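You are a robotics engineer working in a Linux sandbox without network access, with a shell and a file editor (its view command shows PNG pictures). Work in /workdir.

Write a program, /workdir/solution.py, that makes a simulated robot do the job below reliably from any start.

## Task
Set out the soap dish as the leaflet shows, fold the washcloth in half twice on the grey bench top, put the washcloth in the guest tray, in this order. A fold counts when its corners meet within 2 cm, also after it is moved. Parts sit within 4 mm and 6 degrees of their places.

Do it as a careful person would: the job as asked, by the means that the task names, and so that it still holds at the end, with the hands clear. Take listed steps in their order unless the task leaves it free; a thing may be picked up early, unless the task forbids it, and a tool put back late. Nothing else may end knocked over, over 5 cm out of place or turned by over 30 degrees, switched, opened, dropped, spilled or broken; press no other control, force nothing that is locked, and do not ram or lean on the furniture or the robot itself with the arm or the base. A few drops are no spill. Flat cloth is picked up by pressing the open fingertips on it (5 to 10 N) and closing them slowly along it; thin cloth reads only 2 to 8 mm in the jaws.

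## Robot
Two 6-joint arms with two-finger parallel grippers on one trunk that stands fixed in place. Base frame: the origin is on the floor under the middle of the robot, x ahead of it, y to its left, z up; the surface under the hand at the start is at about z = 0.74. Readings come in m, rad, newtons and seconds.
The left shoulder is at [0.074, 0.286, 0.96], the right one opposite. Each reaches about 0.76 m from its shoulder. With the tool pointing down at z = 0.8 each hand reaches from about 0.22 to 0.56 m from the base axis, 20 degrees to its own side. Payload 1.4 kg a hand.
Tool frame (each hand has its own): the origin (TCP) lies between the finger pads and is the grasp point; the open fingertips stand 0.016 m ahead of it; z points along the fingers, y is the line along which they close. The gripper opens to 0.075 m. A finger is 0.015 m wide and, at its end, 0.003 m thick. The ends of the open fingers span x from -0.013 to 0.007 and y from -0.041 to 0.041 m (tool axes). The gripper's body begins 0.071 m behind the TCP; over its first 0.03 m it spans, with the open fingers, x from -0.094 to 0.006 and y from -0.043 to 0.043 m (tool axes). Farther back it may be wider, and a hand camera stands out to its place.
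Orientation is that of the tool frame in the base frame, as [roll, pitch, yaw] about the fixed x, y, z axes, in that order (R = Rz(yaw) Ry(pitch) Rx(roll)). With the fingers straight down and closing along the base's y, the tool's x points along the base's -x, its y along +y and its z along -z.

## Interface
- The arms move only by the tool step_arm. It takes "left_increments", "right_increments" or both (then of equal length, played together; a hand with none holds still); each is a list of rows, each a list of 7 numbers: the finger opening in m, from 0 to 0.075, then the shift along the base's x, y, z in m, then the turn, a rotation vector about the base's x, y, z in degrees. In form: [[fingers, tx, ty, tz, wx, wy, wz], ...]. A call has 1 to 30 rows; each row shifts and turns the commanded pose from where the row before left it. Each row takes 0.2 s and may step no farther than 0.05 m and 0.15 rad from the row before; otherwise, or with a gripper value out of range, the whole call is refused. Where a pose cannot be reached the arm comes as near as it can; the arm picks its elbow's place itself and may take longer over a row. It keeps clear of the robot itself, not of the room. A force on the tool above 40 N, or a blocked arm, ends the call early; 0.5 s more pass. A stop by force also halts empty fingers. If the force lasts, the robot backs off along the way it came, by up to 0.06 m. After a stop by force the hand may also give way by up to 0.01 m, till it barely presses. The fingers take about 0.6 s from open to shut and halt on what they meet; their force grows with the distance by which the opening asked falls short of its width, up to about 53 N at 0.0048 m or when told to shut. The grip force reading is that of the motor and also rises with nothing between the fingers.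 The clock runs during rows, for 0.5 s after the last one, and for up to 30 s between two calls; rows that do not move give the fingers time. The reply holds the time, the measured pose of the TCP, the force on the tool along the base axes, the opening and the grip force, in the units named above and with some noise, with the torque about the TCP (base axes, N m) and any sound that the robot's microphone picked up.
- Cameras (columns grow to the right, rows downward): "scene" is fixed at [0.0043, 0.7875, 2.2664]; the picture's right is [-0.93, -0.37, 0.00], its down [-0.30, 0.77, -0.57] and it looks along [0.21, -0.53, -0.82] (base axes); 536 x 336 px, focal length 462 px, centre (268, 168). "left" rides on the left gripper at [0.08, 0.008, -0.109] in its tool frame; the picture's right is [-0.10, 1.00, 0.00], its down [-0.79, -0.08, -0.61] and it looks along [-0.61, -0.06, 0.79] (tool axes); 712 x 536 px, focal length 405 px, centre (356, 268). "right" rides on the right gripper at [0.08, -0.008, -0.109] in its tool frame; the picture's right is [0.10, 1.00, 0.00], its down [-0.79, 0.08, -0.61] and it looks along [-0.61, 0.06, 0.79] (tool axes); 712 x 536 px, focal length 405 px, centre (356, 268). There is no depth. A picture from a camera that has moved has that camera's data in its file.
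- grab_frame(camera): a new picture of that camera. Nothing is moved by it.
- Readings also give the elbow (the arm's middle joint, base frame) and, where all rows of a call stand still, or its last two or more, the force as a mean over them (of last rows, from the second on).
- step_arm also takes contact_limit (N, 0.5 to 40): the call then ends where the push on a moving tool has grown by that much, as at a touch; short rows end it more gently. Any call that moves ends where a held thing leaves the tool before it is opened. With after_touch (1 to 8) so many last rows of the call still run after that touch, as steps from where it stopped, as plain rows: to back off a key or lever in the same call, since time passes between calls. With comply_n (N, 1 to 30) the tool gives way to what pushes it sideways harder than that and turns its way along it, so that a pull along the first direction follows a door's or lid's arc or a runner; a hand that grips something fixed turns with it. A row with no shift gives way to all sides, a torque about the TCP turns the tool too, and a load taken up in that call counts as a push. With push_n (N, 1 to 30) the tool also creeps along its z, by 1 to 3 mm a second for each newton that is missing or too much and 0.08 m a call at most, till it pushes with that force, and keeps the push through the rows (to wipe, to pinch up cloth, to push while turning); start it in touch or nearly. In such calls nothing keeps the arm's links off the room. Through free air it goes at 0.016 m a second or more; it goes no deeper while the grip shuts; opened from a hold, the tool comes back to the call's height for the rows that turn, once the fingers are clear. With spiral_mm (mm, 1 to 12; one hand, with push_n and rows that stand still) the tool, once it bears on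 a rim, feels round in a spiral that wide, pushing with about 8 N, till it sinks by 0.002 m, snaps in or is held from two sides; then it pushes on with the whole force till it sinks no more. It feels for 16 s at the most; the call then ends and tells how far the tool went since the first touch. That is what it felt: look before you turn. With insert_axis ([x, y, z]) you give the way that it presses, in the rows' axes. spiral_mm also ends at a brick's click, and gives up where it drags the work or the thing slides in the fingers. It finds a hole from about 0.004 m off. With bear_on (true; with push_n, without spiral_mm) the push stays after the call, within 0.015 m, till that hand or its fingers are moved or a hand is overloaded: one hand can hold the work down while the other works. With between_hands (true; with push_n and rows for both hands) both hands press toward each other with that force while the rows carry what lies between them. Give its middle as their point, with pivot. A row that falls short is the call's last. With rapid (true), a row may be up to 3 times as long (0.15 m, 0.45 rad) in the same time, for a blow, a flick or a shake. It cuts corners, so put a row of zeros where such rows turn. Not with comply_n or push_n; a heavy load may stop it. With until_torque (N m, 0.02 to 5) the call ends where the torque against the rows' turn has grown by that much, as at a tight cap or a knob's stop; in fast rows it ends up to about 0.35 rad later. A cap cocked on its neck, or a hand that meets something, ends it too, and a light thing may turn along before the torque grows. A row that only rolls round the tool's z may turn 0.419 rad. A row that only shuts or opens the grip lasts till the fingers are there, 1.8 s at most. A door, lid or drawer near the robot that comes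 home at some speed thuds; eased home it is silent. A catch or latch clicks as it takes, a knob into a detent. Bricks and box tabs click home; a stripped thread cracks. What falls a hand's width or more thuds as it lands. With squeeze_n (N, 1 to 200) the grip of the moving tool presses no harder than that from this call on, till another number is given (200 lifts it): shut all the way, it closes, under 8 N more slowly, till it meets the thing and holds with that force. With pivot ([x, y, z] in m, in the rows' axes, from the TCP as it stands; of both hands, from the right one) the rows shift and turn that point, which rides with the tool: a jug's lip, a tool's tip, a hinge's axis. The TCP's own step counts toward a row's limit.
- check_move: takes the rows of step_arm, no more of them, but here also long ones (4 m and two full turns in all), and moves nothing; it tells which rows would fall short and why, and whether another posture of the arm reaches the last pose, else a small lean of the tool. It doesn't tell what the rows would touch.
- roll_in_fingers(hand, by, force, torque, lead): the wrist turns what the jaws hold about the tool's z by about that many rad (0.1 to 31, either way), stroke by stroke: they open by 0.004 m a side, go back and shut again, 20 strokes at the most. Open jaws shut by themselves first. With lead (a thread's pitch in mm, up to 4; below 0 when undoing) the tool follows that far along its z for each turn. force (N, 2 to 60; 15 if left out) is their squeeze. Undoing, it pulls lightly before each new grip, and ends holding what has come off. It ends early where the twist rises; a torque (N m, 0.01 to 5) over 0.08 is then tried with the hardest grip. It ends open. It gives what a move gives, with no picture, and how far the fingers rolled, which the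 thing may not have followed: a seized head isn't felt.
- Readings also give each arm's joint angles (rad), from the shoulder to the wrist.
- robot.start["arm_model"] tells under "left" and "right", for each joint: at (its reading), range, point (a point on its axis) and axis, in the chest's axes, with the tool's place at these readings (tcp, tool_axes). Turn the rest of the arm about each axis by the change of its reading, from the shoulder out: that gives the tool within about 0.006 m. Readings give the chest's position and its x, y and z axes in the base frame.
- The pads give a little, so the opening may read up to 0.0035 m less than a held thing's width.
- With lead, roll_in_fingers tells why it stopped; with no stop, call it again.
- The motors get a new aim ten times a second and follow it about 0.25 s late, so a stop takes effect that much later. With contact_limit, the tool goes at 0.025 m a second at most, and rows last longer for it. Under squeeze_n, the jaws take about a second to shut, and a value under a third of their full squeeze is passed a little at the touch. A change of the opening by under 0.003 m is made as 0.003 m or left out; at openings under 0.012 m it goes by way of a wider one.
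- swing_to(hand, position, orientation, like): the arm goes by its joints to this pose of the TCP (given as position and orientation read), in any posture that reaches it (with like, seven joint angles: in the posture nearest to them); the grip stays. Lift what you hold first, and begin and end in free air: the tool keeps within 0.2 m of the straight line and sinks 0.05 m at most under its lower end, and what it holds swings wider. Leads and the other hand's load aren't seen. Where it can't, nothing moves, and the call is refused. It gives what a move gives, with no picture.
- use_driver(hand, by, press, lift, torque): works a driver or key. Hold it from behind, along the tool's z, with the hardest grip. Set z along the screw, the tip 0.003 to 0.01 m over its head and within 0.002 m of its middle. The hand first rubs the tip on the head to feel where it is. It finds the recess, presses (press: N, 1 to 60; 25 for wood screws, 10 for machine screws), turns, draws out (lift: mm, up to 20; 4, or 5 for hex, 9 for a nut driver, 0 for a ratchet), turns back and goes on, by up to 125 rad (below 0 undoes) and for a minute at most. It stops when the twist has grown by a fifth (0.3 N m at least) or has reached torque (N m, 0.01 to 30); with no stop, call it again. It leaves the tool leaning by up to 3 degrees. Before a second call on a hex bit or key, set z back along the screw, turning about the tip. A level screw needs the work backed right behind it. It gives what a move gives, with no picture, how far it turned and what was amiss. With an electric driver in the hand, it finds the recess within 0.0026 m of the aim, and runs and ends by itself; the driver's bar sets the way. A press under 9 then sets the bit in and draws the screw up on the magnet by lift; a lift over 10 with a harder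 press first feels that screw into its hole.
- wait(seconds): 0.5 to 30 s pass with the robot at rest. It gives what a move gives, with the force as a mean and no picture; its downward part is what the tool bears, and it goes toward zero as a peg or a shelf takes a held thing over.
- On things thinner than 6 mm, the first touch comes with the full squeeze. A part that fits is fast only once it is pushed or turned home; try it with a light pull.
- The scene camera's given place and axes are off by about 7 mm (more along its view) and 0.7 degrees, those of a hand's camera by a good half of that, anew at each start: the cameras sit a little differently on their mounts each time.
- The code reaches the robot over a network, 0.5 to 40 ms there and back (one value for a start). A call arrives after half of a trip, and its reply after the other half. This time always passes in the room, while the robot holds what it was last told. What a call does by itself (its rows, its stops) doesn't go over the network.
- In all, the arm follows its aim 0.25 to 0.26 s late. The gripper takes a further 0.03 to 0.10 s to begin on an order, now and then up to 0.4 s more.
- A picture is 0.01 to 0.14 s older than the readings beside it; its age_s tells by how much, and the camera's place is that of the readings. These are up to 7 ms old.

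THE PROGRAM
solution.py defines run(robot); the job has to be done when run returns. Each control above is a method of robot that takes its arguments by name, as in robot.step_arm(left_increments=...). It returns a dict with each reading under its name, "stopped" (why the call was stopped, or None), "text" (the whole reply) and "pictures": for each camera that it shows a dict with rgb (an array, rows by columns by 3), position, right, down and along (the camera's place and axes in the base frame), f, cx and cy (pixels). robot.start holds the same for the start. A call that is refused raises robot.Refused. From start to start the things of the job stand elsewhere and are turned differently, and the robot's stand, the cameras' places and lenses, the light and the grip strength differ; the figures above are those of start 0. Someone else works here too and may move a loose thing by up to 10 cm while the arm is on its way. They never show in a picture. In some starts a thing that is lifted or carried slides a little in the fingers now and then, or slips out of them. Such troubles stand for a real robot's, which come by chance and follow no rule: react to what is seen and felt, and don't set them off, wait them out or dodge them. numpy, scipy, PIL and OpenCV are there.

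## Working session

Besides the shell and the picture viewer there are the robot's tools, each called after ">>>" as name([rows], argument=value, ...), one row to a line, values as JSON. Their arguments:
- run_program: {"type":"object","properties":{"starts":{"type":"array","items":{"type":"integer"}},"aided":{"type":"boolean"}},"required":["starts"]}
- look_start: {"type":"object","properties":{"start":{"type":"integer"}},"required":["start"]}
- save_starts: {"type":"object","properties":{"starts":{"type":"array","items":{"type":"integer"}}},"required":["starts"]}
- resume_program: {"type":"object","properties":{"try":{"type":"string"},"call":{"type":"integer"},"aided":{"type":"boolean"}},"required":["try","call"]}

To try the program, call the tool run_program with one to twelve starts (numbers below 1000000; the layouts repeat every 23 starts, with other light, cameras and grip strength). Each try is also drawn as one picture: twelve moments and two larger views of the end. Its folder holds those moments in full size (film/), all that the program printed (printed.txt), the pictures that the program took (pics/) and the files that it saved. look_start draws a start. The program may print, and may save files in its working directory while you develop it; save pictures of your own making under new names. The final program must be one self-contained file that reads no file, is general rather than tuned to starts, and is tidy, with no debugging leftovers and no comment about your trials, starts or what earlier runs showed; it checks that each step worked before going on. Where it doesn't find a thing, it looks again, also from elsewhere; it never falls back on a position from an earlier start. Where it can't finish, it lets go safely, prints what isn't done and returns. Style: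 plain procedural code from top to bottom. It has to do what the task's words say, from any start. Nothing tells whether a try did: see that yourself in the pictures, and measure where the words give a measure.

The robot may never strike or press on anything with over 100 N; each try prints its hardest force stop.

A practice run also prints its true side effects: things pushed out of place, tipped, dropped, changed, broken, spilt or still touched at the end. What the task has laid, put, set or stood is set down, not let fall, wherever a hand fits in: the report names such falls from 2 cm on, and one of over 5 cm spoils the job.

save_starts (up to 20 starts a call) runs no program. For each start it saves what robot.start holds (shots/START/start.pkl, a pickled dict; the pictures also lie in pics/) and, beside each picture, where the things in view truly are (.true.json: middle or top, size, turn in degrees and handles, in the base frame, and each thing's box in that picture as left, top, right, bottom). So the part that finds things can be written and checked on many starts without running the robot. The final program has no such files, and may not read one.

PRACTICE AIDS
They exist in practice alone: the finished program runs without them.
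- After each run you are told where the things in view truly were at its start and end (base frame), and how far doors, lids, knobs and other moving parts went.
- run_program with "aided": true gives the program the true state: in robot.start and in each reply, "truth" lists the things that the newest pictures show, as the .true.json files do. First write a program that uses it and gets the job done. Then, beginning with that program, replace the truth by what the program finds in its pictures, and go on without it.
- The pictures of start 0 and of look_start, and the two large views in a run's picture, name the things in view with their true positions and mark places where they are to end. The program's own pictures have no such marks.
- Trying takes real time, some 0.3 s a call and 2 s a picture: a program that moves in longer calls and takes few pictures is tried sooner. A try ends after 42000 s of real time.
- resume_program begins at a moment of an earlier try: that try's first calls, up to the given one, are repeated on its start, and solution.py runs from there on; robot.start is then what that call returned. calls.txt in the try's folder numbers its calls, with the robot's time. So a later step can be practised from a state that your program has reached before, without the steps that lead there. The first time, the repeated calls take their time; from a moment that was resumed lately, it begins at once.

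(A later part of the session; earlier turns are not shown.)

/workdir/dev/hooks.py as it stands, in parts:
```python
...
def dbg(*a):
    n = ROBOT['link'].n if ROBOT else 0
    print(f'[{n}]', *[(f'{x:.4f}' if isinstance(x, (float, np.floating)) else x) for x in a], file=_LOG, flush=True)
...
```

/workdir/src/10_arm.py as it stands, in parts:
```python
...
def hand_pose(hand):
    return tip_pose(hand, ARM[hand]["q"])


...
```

```bash
cd /workdir && cat dev/pl.sh
for s in 5 7 4; do echo "== $s"; awk '/CHECKPOINT parts/{f=1} f' runs/018_start$s/dbg.txt | cut -c1-260 | head -40; done
```

```text
#!/bin/bash
# pl.sh run from to [width]: compact parts log
awk -v a=$2 -v b=$3 '{n=substr($1,2)+0; if (n>=a && n<=b) print}' /workdir/runs/$1/dbg.txt | grep -vE "candidate|edge " | sed -E 's/np.float64//g; s/array//g; s/; the commanded.*//; s/approached as far as the arm can//; s/([0-9]\.[0-9])[0-9]*( |\])/\1\2/g; s/ +/ /g; s/\[ /[/g' | cut -c1-${4:-130}
== 5
[383] CHECKPOINT parts call 383 cpu 43.8070
[392] CLOTH heap [[441, 112, 3], [488, 13, 3], [267, 105, 6], [412, 254, 4]] d03 145 d12 239 d01 110 d23 208 d02 174 d13 253 open 0.4300 top 0.0540 w [0.0, 0.0] t 572.2000
[392] corners [([0.263, 0.107], 23, 0.0), ([0.482, 0.009], 126, 5.1), ([0.408, 0.25], -116, 0.2)]
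[392] pairs [(-7.4, [0.263, 0.107], [0.482, 0.009], np.float64(-1.0)), (-14.1, [0.408, 0.25], [0.263, 0.107], np.float64(-1.0)), (-11.8, [0.408, 0.25], [0.482, 0.009], np.float64(1.0))]
[396] corner left {'place': array([0.4079, 0.2496, 0.74  ]), 'inwards': np.float64(-2.0215300581096645), 'cost': np.float64(0.2103971953963323)} [{'place': array([0.4124, 0.2492, 0.74  ]), 'inwards': np.float64(-2.0316215331417165), 'cost': np.float64(0.400451
[399] corner right {'place': array([0.2634, 0.1071, 0.74  ]), 'inwards': np.float64(0.3999191389794968), 'cost': np.float64(0.0492998779543737)} [{'place': array([0.264 , 0.1039, 0.74  ]), 'inwards': np.float64(0.41665002688700004), 'cost': np.float64(0.058713
[404] over l: along -0.0 across -0.9 z 9.7 tilt 0.03 yaw 0.1 w 30.0 | r: along 0.5 across -0.5 z 10.7 tilt 0.02 yaw 0.2 w 30.0 | 
[406] STOP None ["right hand out of reach, approached as far as the arm can: row 1 (row 1: the arm would meet the robot's body; short by 0.028 m and 0.052 rad)", "left joints allow a turn about the tool's z of: [0.524, -2.443]", "right joints allow a turn abou
[406] pressed l: along 0.0 across -1.4 z 5.4 tilt 0.03 yaw -0.0 w 30.0 | r: along 1.0 across -0.3 z 5.5 tilt 0.16 yaw 0.1 w 30.0 | 
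[407] closed l: along -2.6 across -0.8 z 5.5 tilt -0.77 yaw -0.3 w 5.2 | r: along 1.4 across -0.4 z 5.4 tilt 0.27 yaw -0.1 w 0.0 | 
[411] corner right {'place': array([0.2634, 0.1071, 0.74  ]), 'inwards': np.float64(0.3999191389794968), 'cost': np.float64(0.0492998779543737)} [{'place': array([0.2557, 0.1056, 0.74  ]), 'inwards': np.float64(0.21019303532956546), 'cost': np.float64(0.631192
[413] STOP None ["right hand out of reach, approached as far as the arm can: row 1 (row 1: the arm would meet the robot's body; short by 0.007 m and 0.035 rad)", "right joints allow a turn about the tool's z of: [1.047, -2.094]"]
[414] STOP None ["right hand out of reach, approached as far as the arm can: row 1 (row 1: the arm would meet the robot's body; short by 0.02 m and 0.052 rad)", "right joints allow a turn about the tool's z of: [1.047, -2.094]"]
[415] STOP None ["right hand out of reach, approached as far as the arm can: row 1 (row 1: the arm would meet the robot's body; short by 0.019 m and 0.052 rad)", "right joints allow a turn about the tool's z of: [1.047, -2.094]"]
[416] STOP None ["right hand out of reach, approached as far as the arm can: row 1 (row 1: the arm would meet the robot's body; short by 0.019 m and 0.052 rad)", "right joints allow a turn about the tool's z of: [1.047, -2.094]"]
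[417] STOP None ["right hand out of reach, approached as far as the arm can: row 1 (row 1: the arm would meet the robot's body; short by 0.019 m and 0.052 rad)", "right joints allow a turn about the tool's z of: [1.047, -2.094]"]
[417] over r: along 0.5 across -3.1 z 16.7 tilt 0.29 yaw 1.5 w 30.0 | 
[418] STOP None ["right hand out of reach, approached as far as the arm can: row 1 (row 1: the arm would meet the robot's body; short by 0.02 m and 0.035 rad)", "right joints allow a turn about the tool's z of: [1.047, -2.094]"]
[419] STOP None ["right hand out of reach, approached as far as the arm can: row 1 (row 1: the arm would meet the robot's body; short by 0.034 m and 0.07 rad)", "right joints allow a turn about the tool's z of: [1.047, -2.094]"]
[419] pressed r: along 0.6 across -3.1 z 16.9 tilt 0.29 yaw 1.5 w 30.0 | 
[420] closed r: along -1.0 across -4.3 z 13.0 tilt -0.04 yaw 1.3 w 0.0 | 
[425] corner right {'place': array([0.2634, 0.1071, 0.74  ]), 'inwards': np.float64(0.3999191389794968), 'cost': np.float64(0.0492998779543737)} [{'place': array([0.2567, 0.1047, 0.74  ]), 'inwards': np.float64(0.2270893499842781), 'cost': np.float64(0.9995440
[426] STOP None ["right hand out of reach, approached as far as the arm can: row 4 (row 4: the arm would meet the robot's body; short by 0.007 m and 0.0 rad)", "right joints allow a turn about the tool's z of: [1.047, -2.269]"]
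[427] STOP None ["right hand out of reach, approached as far as the arm can: row 1 (row 1: the arm would meet the robot's body; short by 0.015 m and 0.035 rad)", "right joints allow a turn about the tool's z of: [1.047, -2.269]"]
[428] STOP None ["right hand out of reach, approached as far as the arm can: row 1 (row 1: the arm would meet the robot's body; short by 0.016 m and 0.035 rad)", "right joints allow a turn about the tool's z of: [1.047, -2.269]"]
[429] STOP None ["right hand out of reach, approached as far as the arm can: row 1 (row 1: the arm would meet the robot's body; short by 0.015 m and 0.035 rad)", "right joints allow a turn about the tool's z of: [1.047, -2.269]"]
[430] STOP None ["right hand out of reach, approached as far as the arm can: row 1 (row 1: the arm would meet the robot's body; short by 0.015 m and 0.035 rad)", "right joints allow a turn about the tool's z of: [1.047, -2.269]"]
[431] STOP None ["right hand out of reach, approached as far as the arm can: row 1 (row 1: the arm would meet the robot's body; short by 0.015 m and 0.017 rad)", "right joints allow a turn about the tool's z of: [1.047, -2.269]"]
[431] over r: along -1.7 across -0.9 z 13.3 tilt -0.36 yaw 0.7 w 30.0 | 
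[432] STOP None ["right hand out of reach, approached as far as the arm can: row 1 (row 1: the arm would meet the robot's body; short by 0.02 m and 0.035 rad)", "right joints allow a turn about the tool's z of: [1.047, -2.269]"]
[433] STOP None ["right hand out of reach, approached as far as the arm can: row 1 (row 1: the arm would meet the robot's body; short by 0.035 m and 0.07 rad)", "right joints allow a turn about the tool's z of: [1.047, -2.269]"]
[433] pressed r: along -1.8 across -0.8 z 13.2 tilt -0.42 yaw 0.6 w 30.0 | 
[434] closed r: along -1.9 across -0.8 z 12.1 tilt -0.36 yaw 0.7 w 0.0 | 
[446] BOX flat (0.3938 0.1163 0.7400 | -38.2) size [218. 161.] stray 24 gaps [19.  5.  8. 16.] corners [[235, 102], [453, 4], [505, 94], [382, 266]]
[447] CLOTH flat [[441, 112, 3], [488, 13, 3], [258, 105, 8], [401, 258, 5]] d03 151 d12 248 d01 110 d23 209 d02 183 d13 260 open 0.4700 top 0.0530 w [0.0, 0.0] t 655.4000
[447] corners [([0.483, 0.008], 132, 6.0), ([0.398, 0.255], -110, 0.0), ([0.254, 0.107], 11, 0.6)]
[447] pairs [(-11.6, [0.398, 0.255], [0.483, 0.008], np.float64(1.0)), (-13.0, [0.398, 0.255], [0.254, 0.107], np.float64(-1.0))]
[451] corner left {'place': array([0.3979, 0.2549, 0.74  ]), 'inwards': np.float64(-1.9158506599360896), 'cost': np.float64(0.00016566430440693644)} [{'place': array([0.4015, 0.2537, 0.74  ]), 'inwards': np.float64(-1.925532534171209), 'cost': np.float64(2.634
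[454] corner right {'place': array([0.2541, 0.1071, 0.74  ]), 'inwards': np.float64(0.20031420560018465), 'cost': np.float64(0.594379641799763)} [{'place': array([0.2547, 0.1044, 0.74  ]), 'inwards': np.float64(0.21981076603405847), 'cost': np.float64(0.636669
[455] STOP None ["right hand out of reach, approached as far as the arm can: row 4 (row 4: the arm would meet the robot's body; short by 0.004 m and 0.0 rad)", "left joints allow a turn about the tool's z of: [0.698, -2.269]", "right joints allow a turn about 
== 7
[549] CHECKPOINT parts call 549 cpu 58.6621
[559] CLOTH heap [[391, 62, 3], [438, -37, 3], [217, 55, 6], [362, 204, 4]] d03 145 d12 239 d01 110 d23 208 d02 174 d13 253 open 0.4300 top 0.0540 w [0.0, 0.0] t 838.8000
[559] corners [([0.446, -0.047], 132, 4.5), ([0.375, 0.199], -115, 0.2), ([0.228, 0.054], 23, 0.2)]
[559] pairs [(-12.7, [0.375, 0.199], [0.446, -0.047], np.float64(1.0)), (-14.2, [0.375, 0.199], [0.228, 0.054], np.float64(-1.0)), (-9.2, [0.228, 0.054], [0.446, -0.047], np.float64(-1.0))]
[563] corner left {'place': array([0.375 , 0.1994, 0.74  ]), 'inwards': np.float64(-2.009329826266348), 'cost': np.float64(0.16586349690644606)} [{'place': array([0.3764, 0.1958, 0.74  ]), 'inwards': np.float64(-2.0129014043498654), 'cost': np.float64(0.315946
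[564] STOP None ['right hand out of reach, approached as far as the arm can: row 17 (row 17: the arm would meet the other arm; short by 0.01 m and 0.017 rad)', "right joints allow a turn about the tool's z of: [1.396, 0.0]"]
[565] STOP None ['right hand out of reach, approached as far as the arm can: row 1 (row 1: the arm would meet the other arm; short by 0.033 m and 0.035 rad)', "right joints allow a turn about the tool's z of: [1.396, 0.0]"]
[566] STOP None ['right hand out of reach, approached as far as the arm can: row 1 (row 1: the arm would meet the other arm; short by 0.033 m and 0.035 rad)', "right joints allow a turn about the tool's z of: [1.396, 0.0]"]
[568] corner right {'place': array([0.2281, 0.0538, 0.74  ]), 'inwards': np.float64(0.4062349589498914), 'cost': np.float64(0.16719037935120026)} [{'place': array([0.2306, 0.0528, 0.74  ]), 'inwards': np.float64(0.42114925483387505), 'cost': np.float64(0.06324
[569] STOP None ['right hand out of reach, approached as far as the arm can: row 1 (row 1: the arm would meet the other arm; short by 0.031 m and 0.035 rad)', "left joints allow a turn about the tool's z of: [0.0, -2.967]", "right joints allow a turn about the
[570] STOP None ['right hand out of reach, approached as far as the arm can: row 1 (row 1: the arm would meet the other arm; short by 0.046 m and 0.035 rad)', "left joints allow a turn about the tool's z of: [0.0, -2.967]", "right joints allow a turn about the
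[571] STOP None ['right hand out of reach, approached as far as the arm can: row 1 (row 1: the arm would meet the other arm; short by 0.044 m and 0.035 rad)', "left joints allow a turn about the tool's z of: [0.0, -2.967]", "right joints allow a turn about the
[572] STOP None ['right hand out of reach, approached as far as the arm can: row 1 (row 1: the arm would meet the other arm; short by 0.044 m and 0.035 rad)', "left joints allow a turn about the tool's z of: [0.0, -2.967]", "right joints allow a turn about the
[573] STOP None ['right hand out of reach, approached as far as the arm can: row 1 (row 1: the arm would meet the other arm; short by 0.044 m and 0.035 rad)', "left joints allow a turn about the tool's z of: [1.222, -2.967]", "right joints allow a turn about t
[574] STOP None ['right hand out of reach, approached as far as the arm can: row 1 (row 1: the arm would meet the other arm; short by 0.043 m and 0.035 rad)', "left joints allow a turn about the tool's z of: [1.222, -2.967]", "right joints allow a turn about t
[574] over l: along -4.0 across -3.0 z 8.0 tilt -0.72 yaw -0.4 w 30.0 | r: along -59.2 across 24.7 z 118.4 tilt 0.45 yaw -5.9 w 30.0 | 
[575] STOP None ['right hand out of reach, approached as far as the arm can: row 1 (row 1: the arm would meet the other arm; short by 0.016 m and 0.017 rad)', "left joints allow a turn about the tool's z of: [0.0, -2.967]", "right joints allow a turn about the
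[576] STOP None ['right hand out of reach, approached as far as the arm can: row 1 (row 1: the arm would meet the other arm; short by 0.015 m and 0.035 rad)', "left joints allow a turn about the tool's z of: [1.222, -2.967]", "right joints allow a turn about t
[578] STOP None ['right hand out of reach, approached as far as the arm can: row 1 (row 1: the arm would meet the other arm; short by 0.026 m and 0.052 rad)', "left joints allow a turn about the tool's z of: [0.0, -2.967]", "right joints allow a turn about the
[579] STOP None ['right hand out of reach, approached as far as the arm can: row 1 (row 1: the arm would meet the other arm; short by 0.021 m and 0.035 rad)', "left joints allow a turn about the tool's z of: [1.222, -2.967]", "right joints allow a turn about t
[580] STOP stopped in row 1 (left hand): the force on the tool passed its limit at 49 N (the readings are from after the stop) (forearm on the other arm); the commanded pose is now the measured one ["left joints allow a turn about the tool's z of: [0.0, -2.967
[580] pressed l: along -2.5 across -2.3 z 4.8 tilt -1.27 yaw 0.3 w 29.8 | r: along -66.4 across 15.2 z 73.2 tilt -2.98 yaw -5.7 w 30.0 | 
[581] closed l: along -1.9 across -2.6 z 5.3 tilt -1.21 yaw 0.3 w 4.8 | r: along -66.2 across 15.1 z 73.3 tilt -2.87 yaw -5.7 w 0.0 | 
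[582] STOP stopped in row 1 (left hand): the arm was blocked (forearm on the other arm); the commanded pose is now the measured one ["left joints allow a turn about the tool's z of: [0.0, -2.967]", "right joints allow a turn about the tool's z of: [1.396, 0.0]
[583] STOP stopped in row 3 (left hand): the arm was blocked (arm near the other arm); the commanded pose is now the measured one ['right hand out of reach, approached as far as the arm can: row 3 (row 3: the arm would meet the other arm; short by 0.029 m and 
[584] STOP None ['right hand out of reach, approached as far as the arm can: row 3 (row 3: the arm would meet the other arm; short by 0.028 m and 0.035 rad)', "right joints allow a turn about the tool's z of: [1.396, 0.0]", 'stops so far: 3, the hardest at 49 
[585] STOP stopped in row 3 (left hand): the arm was blocked (arm near the other arm); the commanded pose is now the measured one ['right hand out of reach, approached as far as the arm can: row 3 (row 3: the arm would meet the other arm; short by 0.023 m and 
[588] corner right {'place': array([0.2281, 0.0538, 0.74  ]), 'inwards': np.float64(0.4062349589498914), 'cost': np.float64(0.16719037935120026)} [{'place': array([0.2303, 0.0526, 0.74  ]), 'inwards': np.float64(0.4091623083337062), 'cost': np.float64(0.024302
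[589] STOP None ['right hand out of reach, approached as far as the arm can: row 1 (row 1: the arm would meet the other arm; short by 0.024 m and 0.017 rad)', "right joints allow a turn about the tool's z of: [1.396, 0.0]", 'stops so far: 4, the hardest at 49 
[590] STOP None ['right hand out of reach, approached as far as the arm can: row 1 (row 1: the arm would meet the other arm; short by 0.04 m and 0.035 rad)', "right joints allow a turn about the tool's z of: [1.396, 0.0]", 'stops so far: 4, the hardest at 49 N
[591] STOP None ['right hand out of reach, approached as far as the arm can: row 1 (row 1: the arm would meet the other arm; short by 0.041 m and 0.035 rad)', "right joints allow a turn about the tool's z of: [1.396, 0.0]", 'stops so far: 4, the hardest at 49 
[592] STOP None ['right hand out of reach, approached as far as the arm can: row 1 (row 1: the arm would meet the other arm; short by 0.036 m and 0.035 rad)', "right joints allow a turn about the tool's z of: [1.396, 0.0]", 'stops so far: 4, the hardest at 49 
[593] STOP None ['right hand out of reach, approached as far as the arm can: row 1 (row 1: the arm would meet the other arm; short by 0.041 m and 0.035 rad)', "right joints allow a turn about the tool's z of: [1.396, 0.0]", 'stops so far: 4, the hardest at 49 
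[594] STOP None ['right hand out of reach, approached as far as the arm can: row 1 (row 1: the arm would meet the other arm; short by 0.038 m and 0.035 rad)', "right joints allow a turn about the tool's z of: [1.396, 0.0]", 'stops so far: 4, the hardest at 49 
[594] over r: along -65.3 across 13.5 z 96.5 tilt -3.03 yaw -4.8 w 30.0 | 
[595] STOP None ['right hand out of reach, approached as far as the arm can: row 1 (row 1: the arm would meet the other arm; short by 0.02 m and 0.017 rad)', "right joints allow a turn about the tool's z of: [1.396, 0.0]", 'stops so far: 4, the hardest at 49 N
[596] STOP None ['right hand out of reach, approached as far as the arm can: row 1 (row 1: the arm would meet the other arm; short by 0.01 m and 0.017 rad)', "right joints allow a turn about the tool's z of: [1.396, 0.0]", 'stops so far: 4, the hardest at 49 N
[597] STOP None ['right hand out of reach, approached as far as the arm can: row 1 (row 1: the arm would meet the other arm; short by 0.028 m and 0.035 rad)', "right joints allow a turn about the tool's z of: [1.396, 0.0]", 'stops so far: 4, the hardest at 49 
[597] pressed r: along -66.8 across 11.3 z 88.5 tilt -3.48 yaw -4.9 w 30.0 | 
[598] closed r: along -66.6 across 11.1 z 86.6 tilt -3.48 yaw -4.9 w 0.0 | 
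== 4
[496] CHECKPOINT parts call 496 cpu 54.6468
[505] CLOTH heap [[406, 42, 3], [469, -50, 3], [249, 60, 7], [407, 176, 4]] d03 134 d12 246 d01 112 d23 196 d02 158 d13 234 open 0.4400 top 0.0510 w [0.0, 0.0] t 734.0000
[505] corners [([0.397, 0.179], -117, 0.2), ([0.341, 0.173], -69, 4.1), ([0.24, 0.064], -1, 0.0)]
[505] pairs [(-13.0, [0.397, 0.179], [0.24, 0.064], np.float64(-1.0))]
[509] corner left {'place': array([0.3974, 0.1791, 0.74  ]), 'inwards': np.float64(-2.0431706334086837), 'cost': np.float64(0.22219948470106013)} [{'place': array([0.4008, 0.1778, 0.74  ]), 'inwards': np.float64(-2.0427061052773463), 'cost': np.float64(0.26278
[510] STOP None ['right hand out of reach, approached as far as the arm can: row 17 (row 17: the arm would meet the other arm; short by 0.006 m and 0.0 rad)', "right joints allow a turn about the tool's z of: [1.047, 0.0]"]
[511] STOP None ['right hand out of reach, approached as far as the arm can: row 1 (row 1: the arm would meet the other arm; short by 0.031 m and 0.017 rad)', "right joints allow a turn about the tool's z of: [1.047, 0.0]"]
[512] STOP None ['right hand out of reach, approached as far as the arm can: row 1 (row 1: the arm would meet the other arm; short by 0.033 m and 0.017 rad)', "right joints allow a turn about the tool's z of: [1.047, 0.0]"]
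[514] corner right {'place': array([0.2396, 0.0644, 0.74  ]), 'inwards': np.float64(-0.019302122396507748), 'cost': np.float64(0.04757696647794334)} []
[524] BOX flat (0.3727 0.0524 0.7400 | -44.5) size [206. 161.] stray 26 gaps [18. 11. 24. 18.] corners [[223, 58], [409, -67], [485, 29], [375, 190]]
[525] CLOTH flat [[406, 42, 3], [469, -50, 3], [249, 60, 7], [407, 176, 4]] d03 134 d12 246 d01 112 d23 196 d02 158 d13 234 open 0.4400 top 0.0510 w [0.0, 0.0] t 773.1000
[525] corners [([0.398, 0.18], -115, 0.0), ([0.341, 0.175], -73, 1.8), ([0.24, 0.064], 1, 0.4)]
[525] pairs [(-11.9, [0.398, 0.18], [0.24, 0.064], np.float64(-1.0))]
[529] corner left {'place': array([0.3979, 0.1796, 0.74  ]), 'inwards': np.float64(-2.013084819828853), 'cost': np.float64(0.0010210584341820161)} [{'place': array([0.4008, 0.1771, 0.74  ]), 'inwards': np.float64(-2.053879995165679), 'cost': np.float64(0.37467
[530] STOP None ['right hand out of reach, approached as far as the arm can: row 17 (row 17: the arm would meet the other arm; short by 0.011 m and 0.0 rad)', "right joints allow a turn about the tool's z of: [1.047, 0.0]"]
[531] STOP None ['right hand out of reach, approached as far as the arm can: row 1 (row 1: the arm would meet the other arm; short by 0.034 m and 0.017 rad)', "right joints allow a turn about the tool's z of: [1.047, 0.0]"]
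[532] STOP None ['right hand out of reach, approached as far as the arm can: row 1 (row 1: the arm would meet the other arm; short by 0.034 m and 0.017 rad)', "right joints allow a turn about the tool's z of: [1.047, 0.0]"]
[534] corner right {'place': array([0.24 , 0.064, 0.74 ]), 'inwards': np.float64(0.014786834597709575), 'cost': np.float64(0.4155473437712186)} []
[544] BOX flat (0.3725 0.0529 0.7400 | -44.4) size [205. 162.] stray 26 gaps [18. 11. 23. 19.] corners [[223, 58], [409, -67], [483, 29], [375, 192]]
[545] CLOTH flat [[406, 42, 3], [469, -50, 3], [249, 60, 7], [407, 176, 4]] d03 134 d12 246 d01 112 d23 196 d02 158 d13 234 open 0.4400 top 0.0510 w [0.0, 0.0] t 811.5000
[545] corners [([0.398, 0.18], -116, 0.0), ([0.341, 0.175], -73, 2.2), ([0.24, 0.064], 1, 0.5)]
[545] pairs [(-10.8, [0.398, 0.18], [0.24, 0.064], np.float64(-1.0))]
[549] corner left {'place': array([0.398 , 0.1796, 0.74  ]), 'inwards': np.float64(-2.0168489356558297), 'cost': np.float64(0.015734034057920537)} [{'place': array([0.4017, 0.1771, 0.74  ]), 'inwards': np.float64(-2.068847427009491), 'cost': np.float64(0.38552
[550] STOP None ['right hand out of reach, approached as far as the arm can: row 17 (row 17: the arm would meet the other arm; short by 0.019 m and 0.017 rad)', "right joints allow a turn about the tool's z of: [1.047, 0.0]"]
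[551] STOP None ['right hand out of reach, approached as far as the arm can: row 1 (row 1: the arm would meet the other arm; short by 0.031 m and 0.017 rad)', "right joints allow a turn about the tool's z of: [1.047, 0.0]"]
[552] STOP None ['right hand out of reach, approached as far as the arm can: row 1 (row 1: the arm would meet the other arm; short by 0.032 m and 0.017 rad)', "right joints allow a turn about the tool's z of: [1.047, 0.0]"]
[554] corner right {'place': array([0.2401, 0.064 , 0.74  ]), 'inwards': np.float64(0.012267871184483248), 'cost': np.float64(0.46905960293485016)} []
[564] BOX flat (0.3725 0.0523 0.7400 | 44.9) size [161. 206.] stray 27 gaps [11. 22. 19. 17.] corners [[407, -67], [484, 26], [376, 191], [223, 58]]
[565] CLOTH flat [[406, 42, 3], [469, -50, 3], [249, 60, 7], [407, 176, 4]] d03 134 d12 246 d01 112 d23 196 d02 158 d13 234 open 0.4400 top 0.0510 w [0.0, 0.0] t 850.1000
```

```bash
cd /workdir && cat > dev/cl.sh <<'E'
#!/bin/bash
# cl.sh run [width]: compact cloth log
awk '/CHECKPOINT parts/{f=1} f' /workdir/runs/$1/dbg.txt | sed -E "s/np.float64//g; s/array//g; s/.*STOP.*(left|right) hand out of reach.*the arm would meet the (other arm|robot's body).*/GUARD \1 \2/; s/; the commanded.*//; s/ +/ /g; s/\[ /[/g; s/([0-9]\.[0-9]{3})[0-9]+/\1/g; s/'place'://g; s/'inwards'://g; s/'cost'://g; s/\(hand_pose.*//" | uniq -c | sed -E 's/^ +1 //' | cut -c1-${2:-200}
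E
chmod +x dev/cl.sh; for s in 2 13; do echo "== $s"; dev/cl.sh 018_start$s 190 | grep -v "corner left\|corner right" | head -42; done
```

```text
== 2
[308] CHECKPOINT parts call 308 cpu 34.141
[318] CLOTH heap [[491, 12, 3], [538, -90, 3], [317, 5, 6], [462, 153, 4]] d03 144 d12 241 d01 112 d23 207 d02 174 d13 255 open 0.440 top 0.052 w [0.0, 0.0] t 535.400
[318] corners [([0.328, 0.004], 23, 0.0), ([0.569, -0.048], 158, 10.0), ([0.472, 0.149], -116, 0.6)]
[318] pairs [(-13.8, [0.472, 0.149], [0.328, 0.004], (-1.0)), (-5.2, [0.472, 0.149], [0.569, -0.048], (1.0))]
      3 GUARD right other arm
      2 GUARD right other arm
[333] over l: along 0.3 across 0.7 z 9.1 tilt 0.14 yaw -0.1 w 30.0 | r: along 1.9 across 1.1 z 7.9 tilt 0.61 yaw 0.0 w 30.0 | 
GUARD left other arm
[336] pressed l: along -0.4 across 0.5 z 7.1 tilt 0.15 yaw -0.2 w 30.0 | r: along 2.6 across 0.9 z 4.6 tilt 0.62 yaw -0.1 w 30.0 | 
[337] STOP stopped in row 4 (left hand): the held thing left the tool
[338] pressed l: along -0.1 across 0.2 z 6.7 tilt 0.20 yaw -0.1 w 29.4 | r: along 5.8 across 0.5 z 4.6 tilt 1.19 yaw -0.1 w 30.2 | 
[339] closed l: along -0.4 across 0.1 z 6.5 tilt 0.03 yaw -0.0 w 7.0 | r: along 6.5 across 0.7 z 4.4 tilt 1.42 yaw -0.0 w 4.2 | 
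[342] stretched [-0.000 0.225 0.001 ]
[344] CLOTH hanging [[578, 173, 16], [521, -63, 47], [588, -59, 275], [580, 165, 261]] d03 245 d12 238 d01 245 d23 225 d02 348 d13 318 open 0.190 top 0.288 w [0.003, 0.003] t 583.900
[344] hanging ['(0.608 0.158 1.026 | -174.8)', '(0.608 -0.070 1.028 | 171.7)']
[347] CLOTH draped [[527, 193, 5], [486, -68, 3], [320, -64, 10], [310, 166, 3]] d03 219 d12 166 d01 264 d23 230 d02 330 d13 293 open 0.830 top 0.024 w [0.003, 0.003] t 592.000
[347] draped l: along -6.4 across 3.3 z 3.3 tilt -1.87 yaw -0.0 w 3.9 | r: along 8.6 across 2.5 z 2.1 tilt 2.44 yaw -0.1 w 3.9 | 
[357] BOX flat (0.442 0.051 0.740 | -0.8) size [236. 272.] stray 8 gaps [7. 4. 2. 1.] corners [[326, -85], [551, -85], [570, 187], [323, 187]]
[358] CLOTH flat [[528, 193, 6], [486, -68, 3], [313, -76, 3], [311, 188, 4]] d03 217 d12 173 d01 264 d23 264 d02 344 d13 310 open 0.850 top 0.023 w [0.0, 0.0] t 614.500
[358] corners [([0.322, -0.076], 37, 0.1), ([0.552, -0.08], 139, 0.7), ([0.568, 0.187], 222, 0.0), ([0.322, 0.187], -45, 0.0)]
[358] pairs [(-18.7, [0.568, 0.187], [0.552, -0.08], (1.0)), (-19.1, [0.322, 0.187], [0.322, -0.076], (-1.0))]
[370] over l: along 0.6 across 1.8 z 11.2 tilt 0.02 yaw 0.1 w 30.0 | r: along -0.2 across 1.4 z 10.0 tilt -0.16 yaw -0.1 w 30.0 | 
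[372] pressed l: along -0.3 across 0.1 z 5.0 tilt 0.12 yaw -0.0 w 30.0 | r: along 0.6 across -0.4 z 4.0 tilt -0.05 yaw 0.2 w 30.0 | 
[373] closed l: along -3.1 across 1.1 z 4.8 tilt -0.45 yaw -0.1 w 5.6 | r: along 5.5 across -0.0 z 3.3 tilt 1.33 yaw 0.1 w 5.3 | 
[376] stretched [0.001 0.227 0.003 ]
[378] CLOTH hanging [[598, 193, 18], [511, -59, 40], [583, -62, 270], [578, 161, 262]] d03 247 d12 241 d01 268 d23 223 d02 359 d13 320 open 0.170 top 0.281 w [0.002, 0.002] t 656.500
[378] hanging ['(0.609 0.157 1.027 | -175.5)', '(0.605 -0.073 1.024 | 171.6)']
[381] CLOTH draped [[583, 192, 3], [469, -38, 3], [319, -65, 12], [311, 167, 6]] d03 273 d12 153 d01 257 d23 232 d02 369 d13 259 open 0.880 top 0.021 w [0.002, 0.002] t 664.600
[381] draped l: along -5.9 across 4.1 z 4.4 tilt -1.92 yaw -0.3 w 2.5 | r: along 8.4 across 3.7 z 4.8 tilt 2.43 yaw 0.3 w 2.5 | 
[391] BOX flat (0.449 0.051 0.740 | -1.3) size [257. 271.] stray 18 gaps [20. 5. 18. 1.] corners [[321, -103], [544, -63], [611, 186], [322, 185]]
[392] CLOTH flat [[583, 192, 3], [468, -38, 3], [311, -81, 3], [309, 187, 5]] d03 274 d12 163 d01 257 d23 268 d02 385 d13 276 open 0.900 top 0.020 w [0.0, 0.0] t 687.100
[392] corners [([0.32, -0.081], 40, 0.2), ([0.532, -0.083], 128, 3.9), ([0.593, 0.186], 225, 0.3), ([0.321, 0.186], -47, 0.0)]
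[392] pairs [(-15.4, [0.593, 0.186], [0.532, -0.083], (1.0)), (-18.1, [0.321, 0.186], [0.32, -0.081], (-1.0))]
[402] over l: along -0.4 across 0.6 z 9.7 tilt -0.04 yaw -0.1 w 30.0 | r: along -0.1 across 0.9 z 9.7 tilt 0.04 yaw 0.0 w 30.0 | 
[404] pressed l: along -0.3 across 0.3 z 5.1 tilt 0.01 yaw -0.1 w 30.0 | r: along 2.1 across 0.4 z 3.7 tilt 0.26 yaw 0.3 w 30.0 | 
[405] STOP stopped in row 3 (left hand): the held thing left the tool
[406] pressed l: along -1.4 across 1.0 z 5.3 tilt -0.27 yaw -0.1 w 30.2 | r: along 5.0 across 1.1 z 3.9 tilt 1.13 yaw 0.0 w 29.4 | 
[407] closed l: along -5.1 across 2.2 z 5.0 tilt -1.11 yaw -0.3 w 5.3 | r: along 11.8 across 1.9 z 4.4 tilt 2.83 yaw 0.1 w 5.0 | 
[410] stretched [-0.000 0.220 0.001 ]
[412] CLOTH hanging [[606, 181, 66], [563, -82, 73], [579, -57, 275], [590, 165, 265]] d03 200 d12 204 d01 267 d23 222 d02 318 d13 314 open 0.210 top 0.296 w [0.005, 0.005] t 729.100
[412] hanging ['(0.604 0.153 1.024 | -176.6)', '(0.599 -0.068 1.027 | 172.1)']
[415] CLOTH draped [[582, 189, 3], [525, -36, 26], [324, -59, 11], [326, 167, 6]] d03 257 d12 203 d01 233 d23 226 d02 358 d13 285 open 0.850 top 0.064 w [0.005, 0.005] t 737.100
== 13
[309] CHECKPOINT parts call 309 cpu 36.237
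[318] CLOTH heap [[412, -41, 3], [473, -129, 3], [262, -39, 3], [401, 100, 4]] d03 141 d12 229 d01 107 d23 197 d02 150 d13 240 open 0.370 top 0.056 w [0.0, 0.0] t 471.200
[318] corners [([0.395, 0.103], -122, 0.3), ([0.343, 0.09], -41, 2.7), ([0.255, -0.036], 8, 1.1)]
[318] pairs [(-12.8, [0.395, 0.103], [0.255, -0.036], (-1.0))]
      3 GUARD right other arm
      6 GUARD right other arm
[333] over l: along -1.4 across -1.0 z 11.0 tilt -0.31 yaw -0.3 w 30.1 | r: along -36.0 across 17.5 z 106.8 tilt -0.06 yaw -7.9 w 30.1 | 
      2 GUARD right other arm
[336] pressed l: along -2.5 across -2.9 z 4.7 tilt -0.72 yaw -0.1 w 30.1 | r: along -44.5 across 1.7 z 80.6 tilt -2.57 yaw -7.7 w 30.1 | 
[337] closed l: along -1.6 across -2.0 z 4.6 tilt -0.72 yaw -0.1 w 4.7 | r: along -45.1 across 1.5 z 79.7 tilt -2.80 yaw -7.7 w 0.0 | 
      4 GUARD right other arm
      6 GUARD right other arm
[349] over r: along -20.7 across -1.2 z 92.9 tilt -2.16 yaw -16.1 w 30.1 | 
      2 GUARD right other arm
[351] pressed r: along -20.4 across -1.2 z 93.0 tilt -2.05 yaw -16.1 w 30.1 | 
[352] closed r: along -20.3 across -1.1 z 93.2 tilt -2.05 yaw -16.1 w 0.0 | 
      4 GUARD right other arm
      6 GUARD right other arm
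[364] over r: along -19.6 across -0.5 z 93.8 tilt -1.97 yaw -16.1 w 30.1 | 
      2 GUARD right other arm
[366] pressed r: along -19.5 across -0.5 z 93.9 tilt -1.97 yaw -16.1 w 30.1 | 
[367] closed r: along -19.6 across -0.5 z 94.1 tilt -1.97 yaw -16.1 w 0.0 | 
GUARD right other arm
[378] BOX flat (0.390 -0.019 0.740 | -28.6) size [204. 167.] stray 23 gaps [3. 19. 23. 20.] corners [[259, -38], [468, -158], [472, -7], [362, 126]]
[379] CLOTH flat [[412, -41, 3], [473, -129, 3], [258, -48, 3], [394, 110, 7]] d03 152 d12 230 d01 107 d23 209 d02 154 d13 252 open 0.400 top 0.056 w [0.0, 0.0] t 549.700
[379] corners [([0.253, -0.043], 21, 1.0), ([0.466, -0.139], 132, 6.7), ([0.389, 0.114], -119, 0.0), ([0.328, 0.093], -37, 2.7)]
[379] pairs [(-5.2, [0.253, -0.043], [0.466, -0.139], (-1.0)), (-12.9, [0.389, 0.114], [0.253, -0.043], (-1.0)), (-11.0, [0.389, 0.114], [0.466, -0.139], (1.0)), (-8.0, [0.328, 0.093], [0.46
      3 GUARD right other arm
      5 GUARD right other arm
[394] over l: along 3.7 across 4.5 z 14.8 tilt 0.75 yaw 0.0 w 30.1 | r: along -1.8 across -5.1 z 5.1 tilt -0.27 yaw -0.0 w 30.1 | 
GUARD right other arm
[397] pressed l: along 0.6 across 0.9 z 4.4 tilt 0.09 yaw 0.1 w 30.1 | r: along -2.1 across -5.5 z 3.1 tilt -0.40 yaw -0.1 w 29.9 | 
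[398] STOP stopped in row 2 (left hand): the held thing left the tool
[399] pressed l: along 0.6 across 1.4 z 5.3 tilt 0.05 yaw 0.1 w 29.5 | r: along 0.6 across -5.1 z 3.5 tilt 0.03 yaw 0.0 w 29.9 | 
[400] STOP stopped in row 3 (left hand): the held thing left the tool
[401] pressed l: along 0.4 across 2.8 z 5.5 tilt 0.06 yaw -0.0 w 29.7 | r: along 3.0 across -5.0 z 2.8 tilt 0.89 yaw 0.0 w 29.9 | 
[402] closed l: along 0.5 across 3.9 z 5.9 tilt 0.11 yaw -0.1 w 8.3 | r: along 7.5 across -4.5 z 2.7 tilt 2.31 yaw 0.2 w 4.9 | 
GUARD right other arm
[404] STOP stopped in row 14 (left hand): the held thing left the tool
[405] stretched [0.002 0.238 -0.000]
[407] CLOTH hanging [[504, -53, 5], [530, -115, 74], [537, -113, 278], [515, -94, 62]] d03 71 d12 204 d01 96 d23 218 d02 281 d13 28 open 0.150 top 0.304 w [0.0, 0.004] t 600.100
[407] hanging ['(0.545 0.139 1.028 | -177.2)', '(0.546 -0.105 1.025 | -140.8)']
```

```bash
cd /workdir && for s in 15 16 11; do echo "== $s"; dev/cl.sh 018_start$s 170 | grep -v "corner left\|corner right\|over \|pressed\|BOX" | head -24; done
```

```text
== 15
[366] CHECKPOINT parts call 366 cpu 43.732
[375] CLOTH heap [[441, -38, 3], [488, -137, 3], [267, -45, 6], [412, 103, 4]] d03 144 d12 239 d01 110 d23 207 d02 174 d13 252 open 0.430 top 0.054 w [0.0, 0.0] t 551.400
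[375] corners [([0.27, -0.041], 24, 0.1), ([0.415, 0.107], -114, 0.4)]
[375] pairs [(-14.1, [0.415, 0.107], [0.27, -0.041], (-1.0))]
      6 GUARD right robot's body
      3 GUARD right robot's body
[392] closed l: along -4.2 across -4.1 z 4.6 tilt -0.26 yaw -0.3 w 2.8 | r: along -3.6 across -1.1 z 16.2 tilt -0.40 yaw 0.2 w 0.0 | 
      6 GUARD right robot's body
      2 GUARD right robot's body
[405] closed r: along -8.4 across -2.4 z 12.9 tilt -1.34 yaw -0.1 w 0.0 | 
      6 GUARD right robot's body
      2 GUARD right robot's body
[418] closed r: along -1.8 across -3.4 z 18.8 tilt -0.42 yaw 0.1 w 0.0 | 
[430] CLOTH flat [[442, -36, 3], [487, -135, 4], [267, -47, 6], [385, 127, 6]] d03 173 d12 237 d01 109 d23 210 d02 175 d13 281 open 0.440 top 0.057 w [0.0, 0.0] t 627.100
[430] corners [([0.269, -0.041], 24, 0.0), ([0.492, -0.139], 127, 5.1), ([0.39, 0.131], -104, 0.3), ([0.338, 0.097], -31, 6.6)]
[430] pairs [(-8.9, [0.269, -0.041], [0.492, -0.139], (-1.0)), (-15.1, [0.39, 0.131], [0.269, -0.041], (-1.0)), (-14.6, [0.39, 0.131], [0.492, -0.139], (1.0)), (-7.4, [0.
      6 GUARD right robot's body
      3 GUARD right robot's body
[447] closed l: along -1.0 across -4.3 z 4.4 tilt -0.06 yaw 0.5 w 8.0 | r: along -5.9 across -2.2 z 18.1 tilt -0.61 yaw -0.3 w 0.0 | 
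      6 GUARD right robot's body
      2 GUARD right robot's body
[460] closed r: along -5.6 across 0.1 z 14.9 tilt -0.83 yaw -0.7 w 0.0 | 
      6 GUARD right robot's body
      2 GUARD right robot's body
== 16
[555] CHECKPOINT parts call 555 cpu 62.603
[572] CLOTH heap [[391, 62, 3], [438, -37, 3], [217, 55, 6], [362, 204, 4]] d03 145 d12 239 d01 110 d23 208 d02 174 d13 253 open 0.430 top 0.054 w [0.0, 0.0] t 861.500
[572] corners [([0.421, -0.05], 133, 4.6), ([0.353, 0.2], -115, 0.3), ([0.205, 0.055], 24, 0.2)]
[572] pairs [(-13.8, [0.353, 0.2], [0.421, -0.05], (1.0)), (-14.0, [0.353, 0.2], [0.205, 0.055], (-1.0)), (-8.0, [0.205, 0.055], [0.421, -0.05], (-1.0))]
GUARD right robot's body
[585] closed l: along -2.4 across 0.5 z 4.3 tilt -0.97 yaw 0.3 w 6.3 | r: along -0.0 across -1.0 z 5.1 tilt 0.23 yaw 0.1 w 3.4 | 
[587] STOP stopped in row 14 (left hand): the held thing left the tool
[588] stretched [0.000 0.241 0.004]
[590] CLOTH hanging [[548, 77, 3], [527, -20, 74], [537, 1, 275], [549, -30, 61]] d03 122 d12 202 d01 122 d23 217 d02 283 d13 27 open 0.140 top 0.304 w [0.0, 0.003] t 909
[590] hanging ['(0.536 0.233 1.026 | -140.1)', '(0.538 -0.007 1.028 | 171.7)']
[593] CLOTH draped [[439, 63, 3], [513, -60, 3], [270, -4, 8], [512, -43, 18]] d03 130 d12 249 d01 144 d23 245 d02 182 d13 23 open 0.330 top 0.039 w [0.0, 0.003] t 917.60
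[593] draped l: along 2.1 across 1.4 z 1.1 tilt 0.14 yaw 0.4 w 0.0 | r: along 1.4 across 0.9 z 2.2 tilt 0.97 yaw 0.3 w 3.2 | 
[612] CLOTH flat [[439, 63, 3], [513, -60, 3], [261, -20, 15], [513, -43, 16]] d03 130 d12 255 d01 144 d23 253 d02 197 d13 21 open 0.350 top 0.037 w [0.0, 0.0] t 963.000
[612] corners [([0.567, 0.01], 167, 0.2), ([0.251, -0.016], 7, 2.5)]
[612] pairs []
[620] corners [([0.56, 0.023], 189, 0.1), ([0.252, -0.014], 5, 3.3)]
[620] pairs []
[644] corners [([0.249, -0.015], 7, 2.6)]
[644] pairs []
== 11
[269] CHECKPOINT parts call 269 cpu 32.287
[278] CLOTH heap [[491, -38, 3], [538, -137, 3], [317, -45, 6], [462, 103, 4]] d03 144 d12 239 d01 110 d23 207 d02 174 d13 252 open 0.430 top 0.054 w [0.0, 0.0] t 401.500
[278] corners [([0.314, -0.047], 23, 0.0), ([0.458, 0.098], -115, 0.6)]
[278] pairs [(-13.8, [0.458, 0.098], [0.314, -0.047], (-1.0))]
      3 GUARD right other arm
      6 GUARD right other arm
      3 GUARD right other arm
[300] STOP stopped in row 4 (left hand): the held thing left the tool
[305] closed l: along 1.9 across -0.0 z 4.2 tilt -0.61 yaw -0.0 w 8.1 | r: along -27.6 across -32.1 z 0.5 tilt -1.08 yaw -3.9 w 0.0 | 
      4 GUARD right other arm
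      4 GUARD right other arm
      4 GUARD left other arm
GUARD right other arm
[328] CLOTH flat [[491, -38, 3], [538, -137, 3], [308, -42, 7], [467, 110, 5]] d03 150 d12 249 d01 110 d23 220 d02 183 d13 257 open 0.460 top 0.054 w [0.0, 0.0] t 461.700
[328] corners [([0.373, -0.083], 123, 1.4), ([0.379, -0.087], 53, 6.0), ([0.583, -0.108], 194, 1.2), ([0.466, 0.106], -120, 0.6), ([0.389, 0.052], 16, 1.0), ([0.38, 0.054
[328] pairs [(-13.9, [0.466, 0.106], [0.373, -0.083], (-1.0)), (-9.4, [0.466, 0.106], [0.379, -0.087], (-1.0)), (-13.4, [0.466, 0.106], [0.308, -0.045], (-1.0))]
      3 GUARD right other arm
      3 GUARD left other arm
      3 GUARD right other arm
[352] CLOTH flat [[491, -38, 3], [538, -137, 3], [308, -42, 7], [467, 110, 5]] d03 150 d12 249 d01 110 d23 220 d02 183 d13 257 open 0.460 top 0.054 w [0.0, 0.0] t 491.500
[352] corners [([0.531, -0.15], 125, 6.3), ([0.465, 0.106], -121, 0.3), ([0.403, 0.09], -48, 2.7), ([0.307, -0.044], 13, 0.2)]
[352] pairs [(-11.2, [0.465, 0.106], [0.531, -0.15], (1.0)), (-13.6, [0.465, 0.106], [0.307, -0.044], (-1.0)), (-8.7, [0.403, 0.09], [0.531, -0.15], (1.0)), (-10.3, [0.40
GUARD right other arm
[366] STOP stopped in row 3 (left hand): the held thing left the tool
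```

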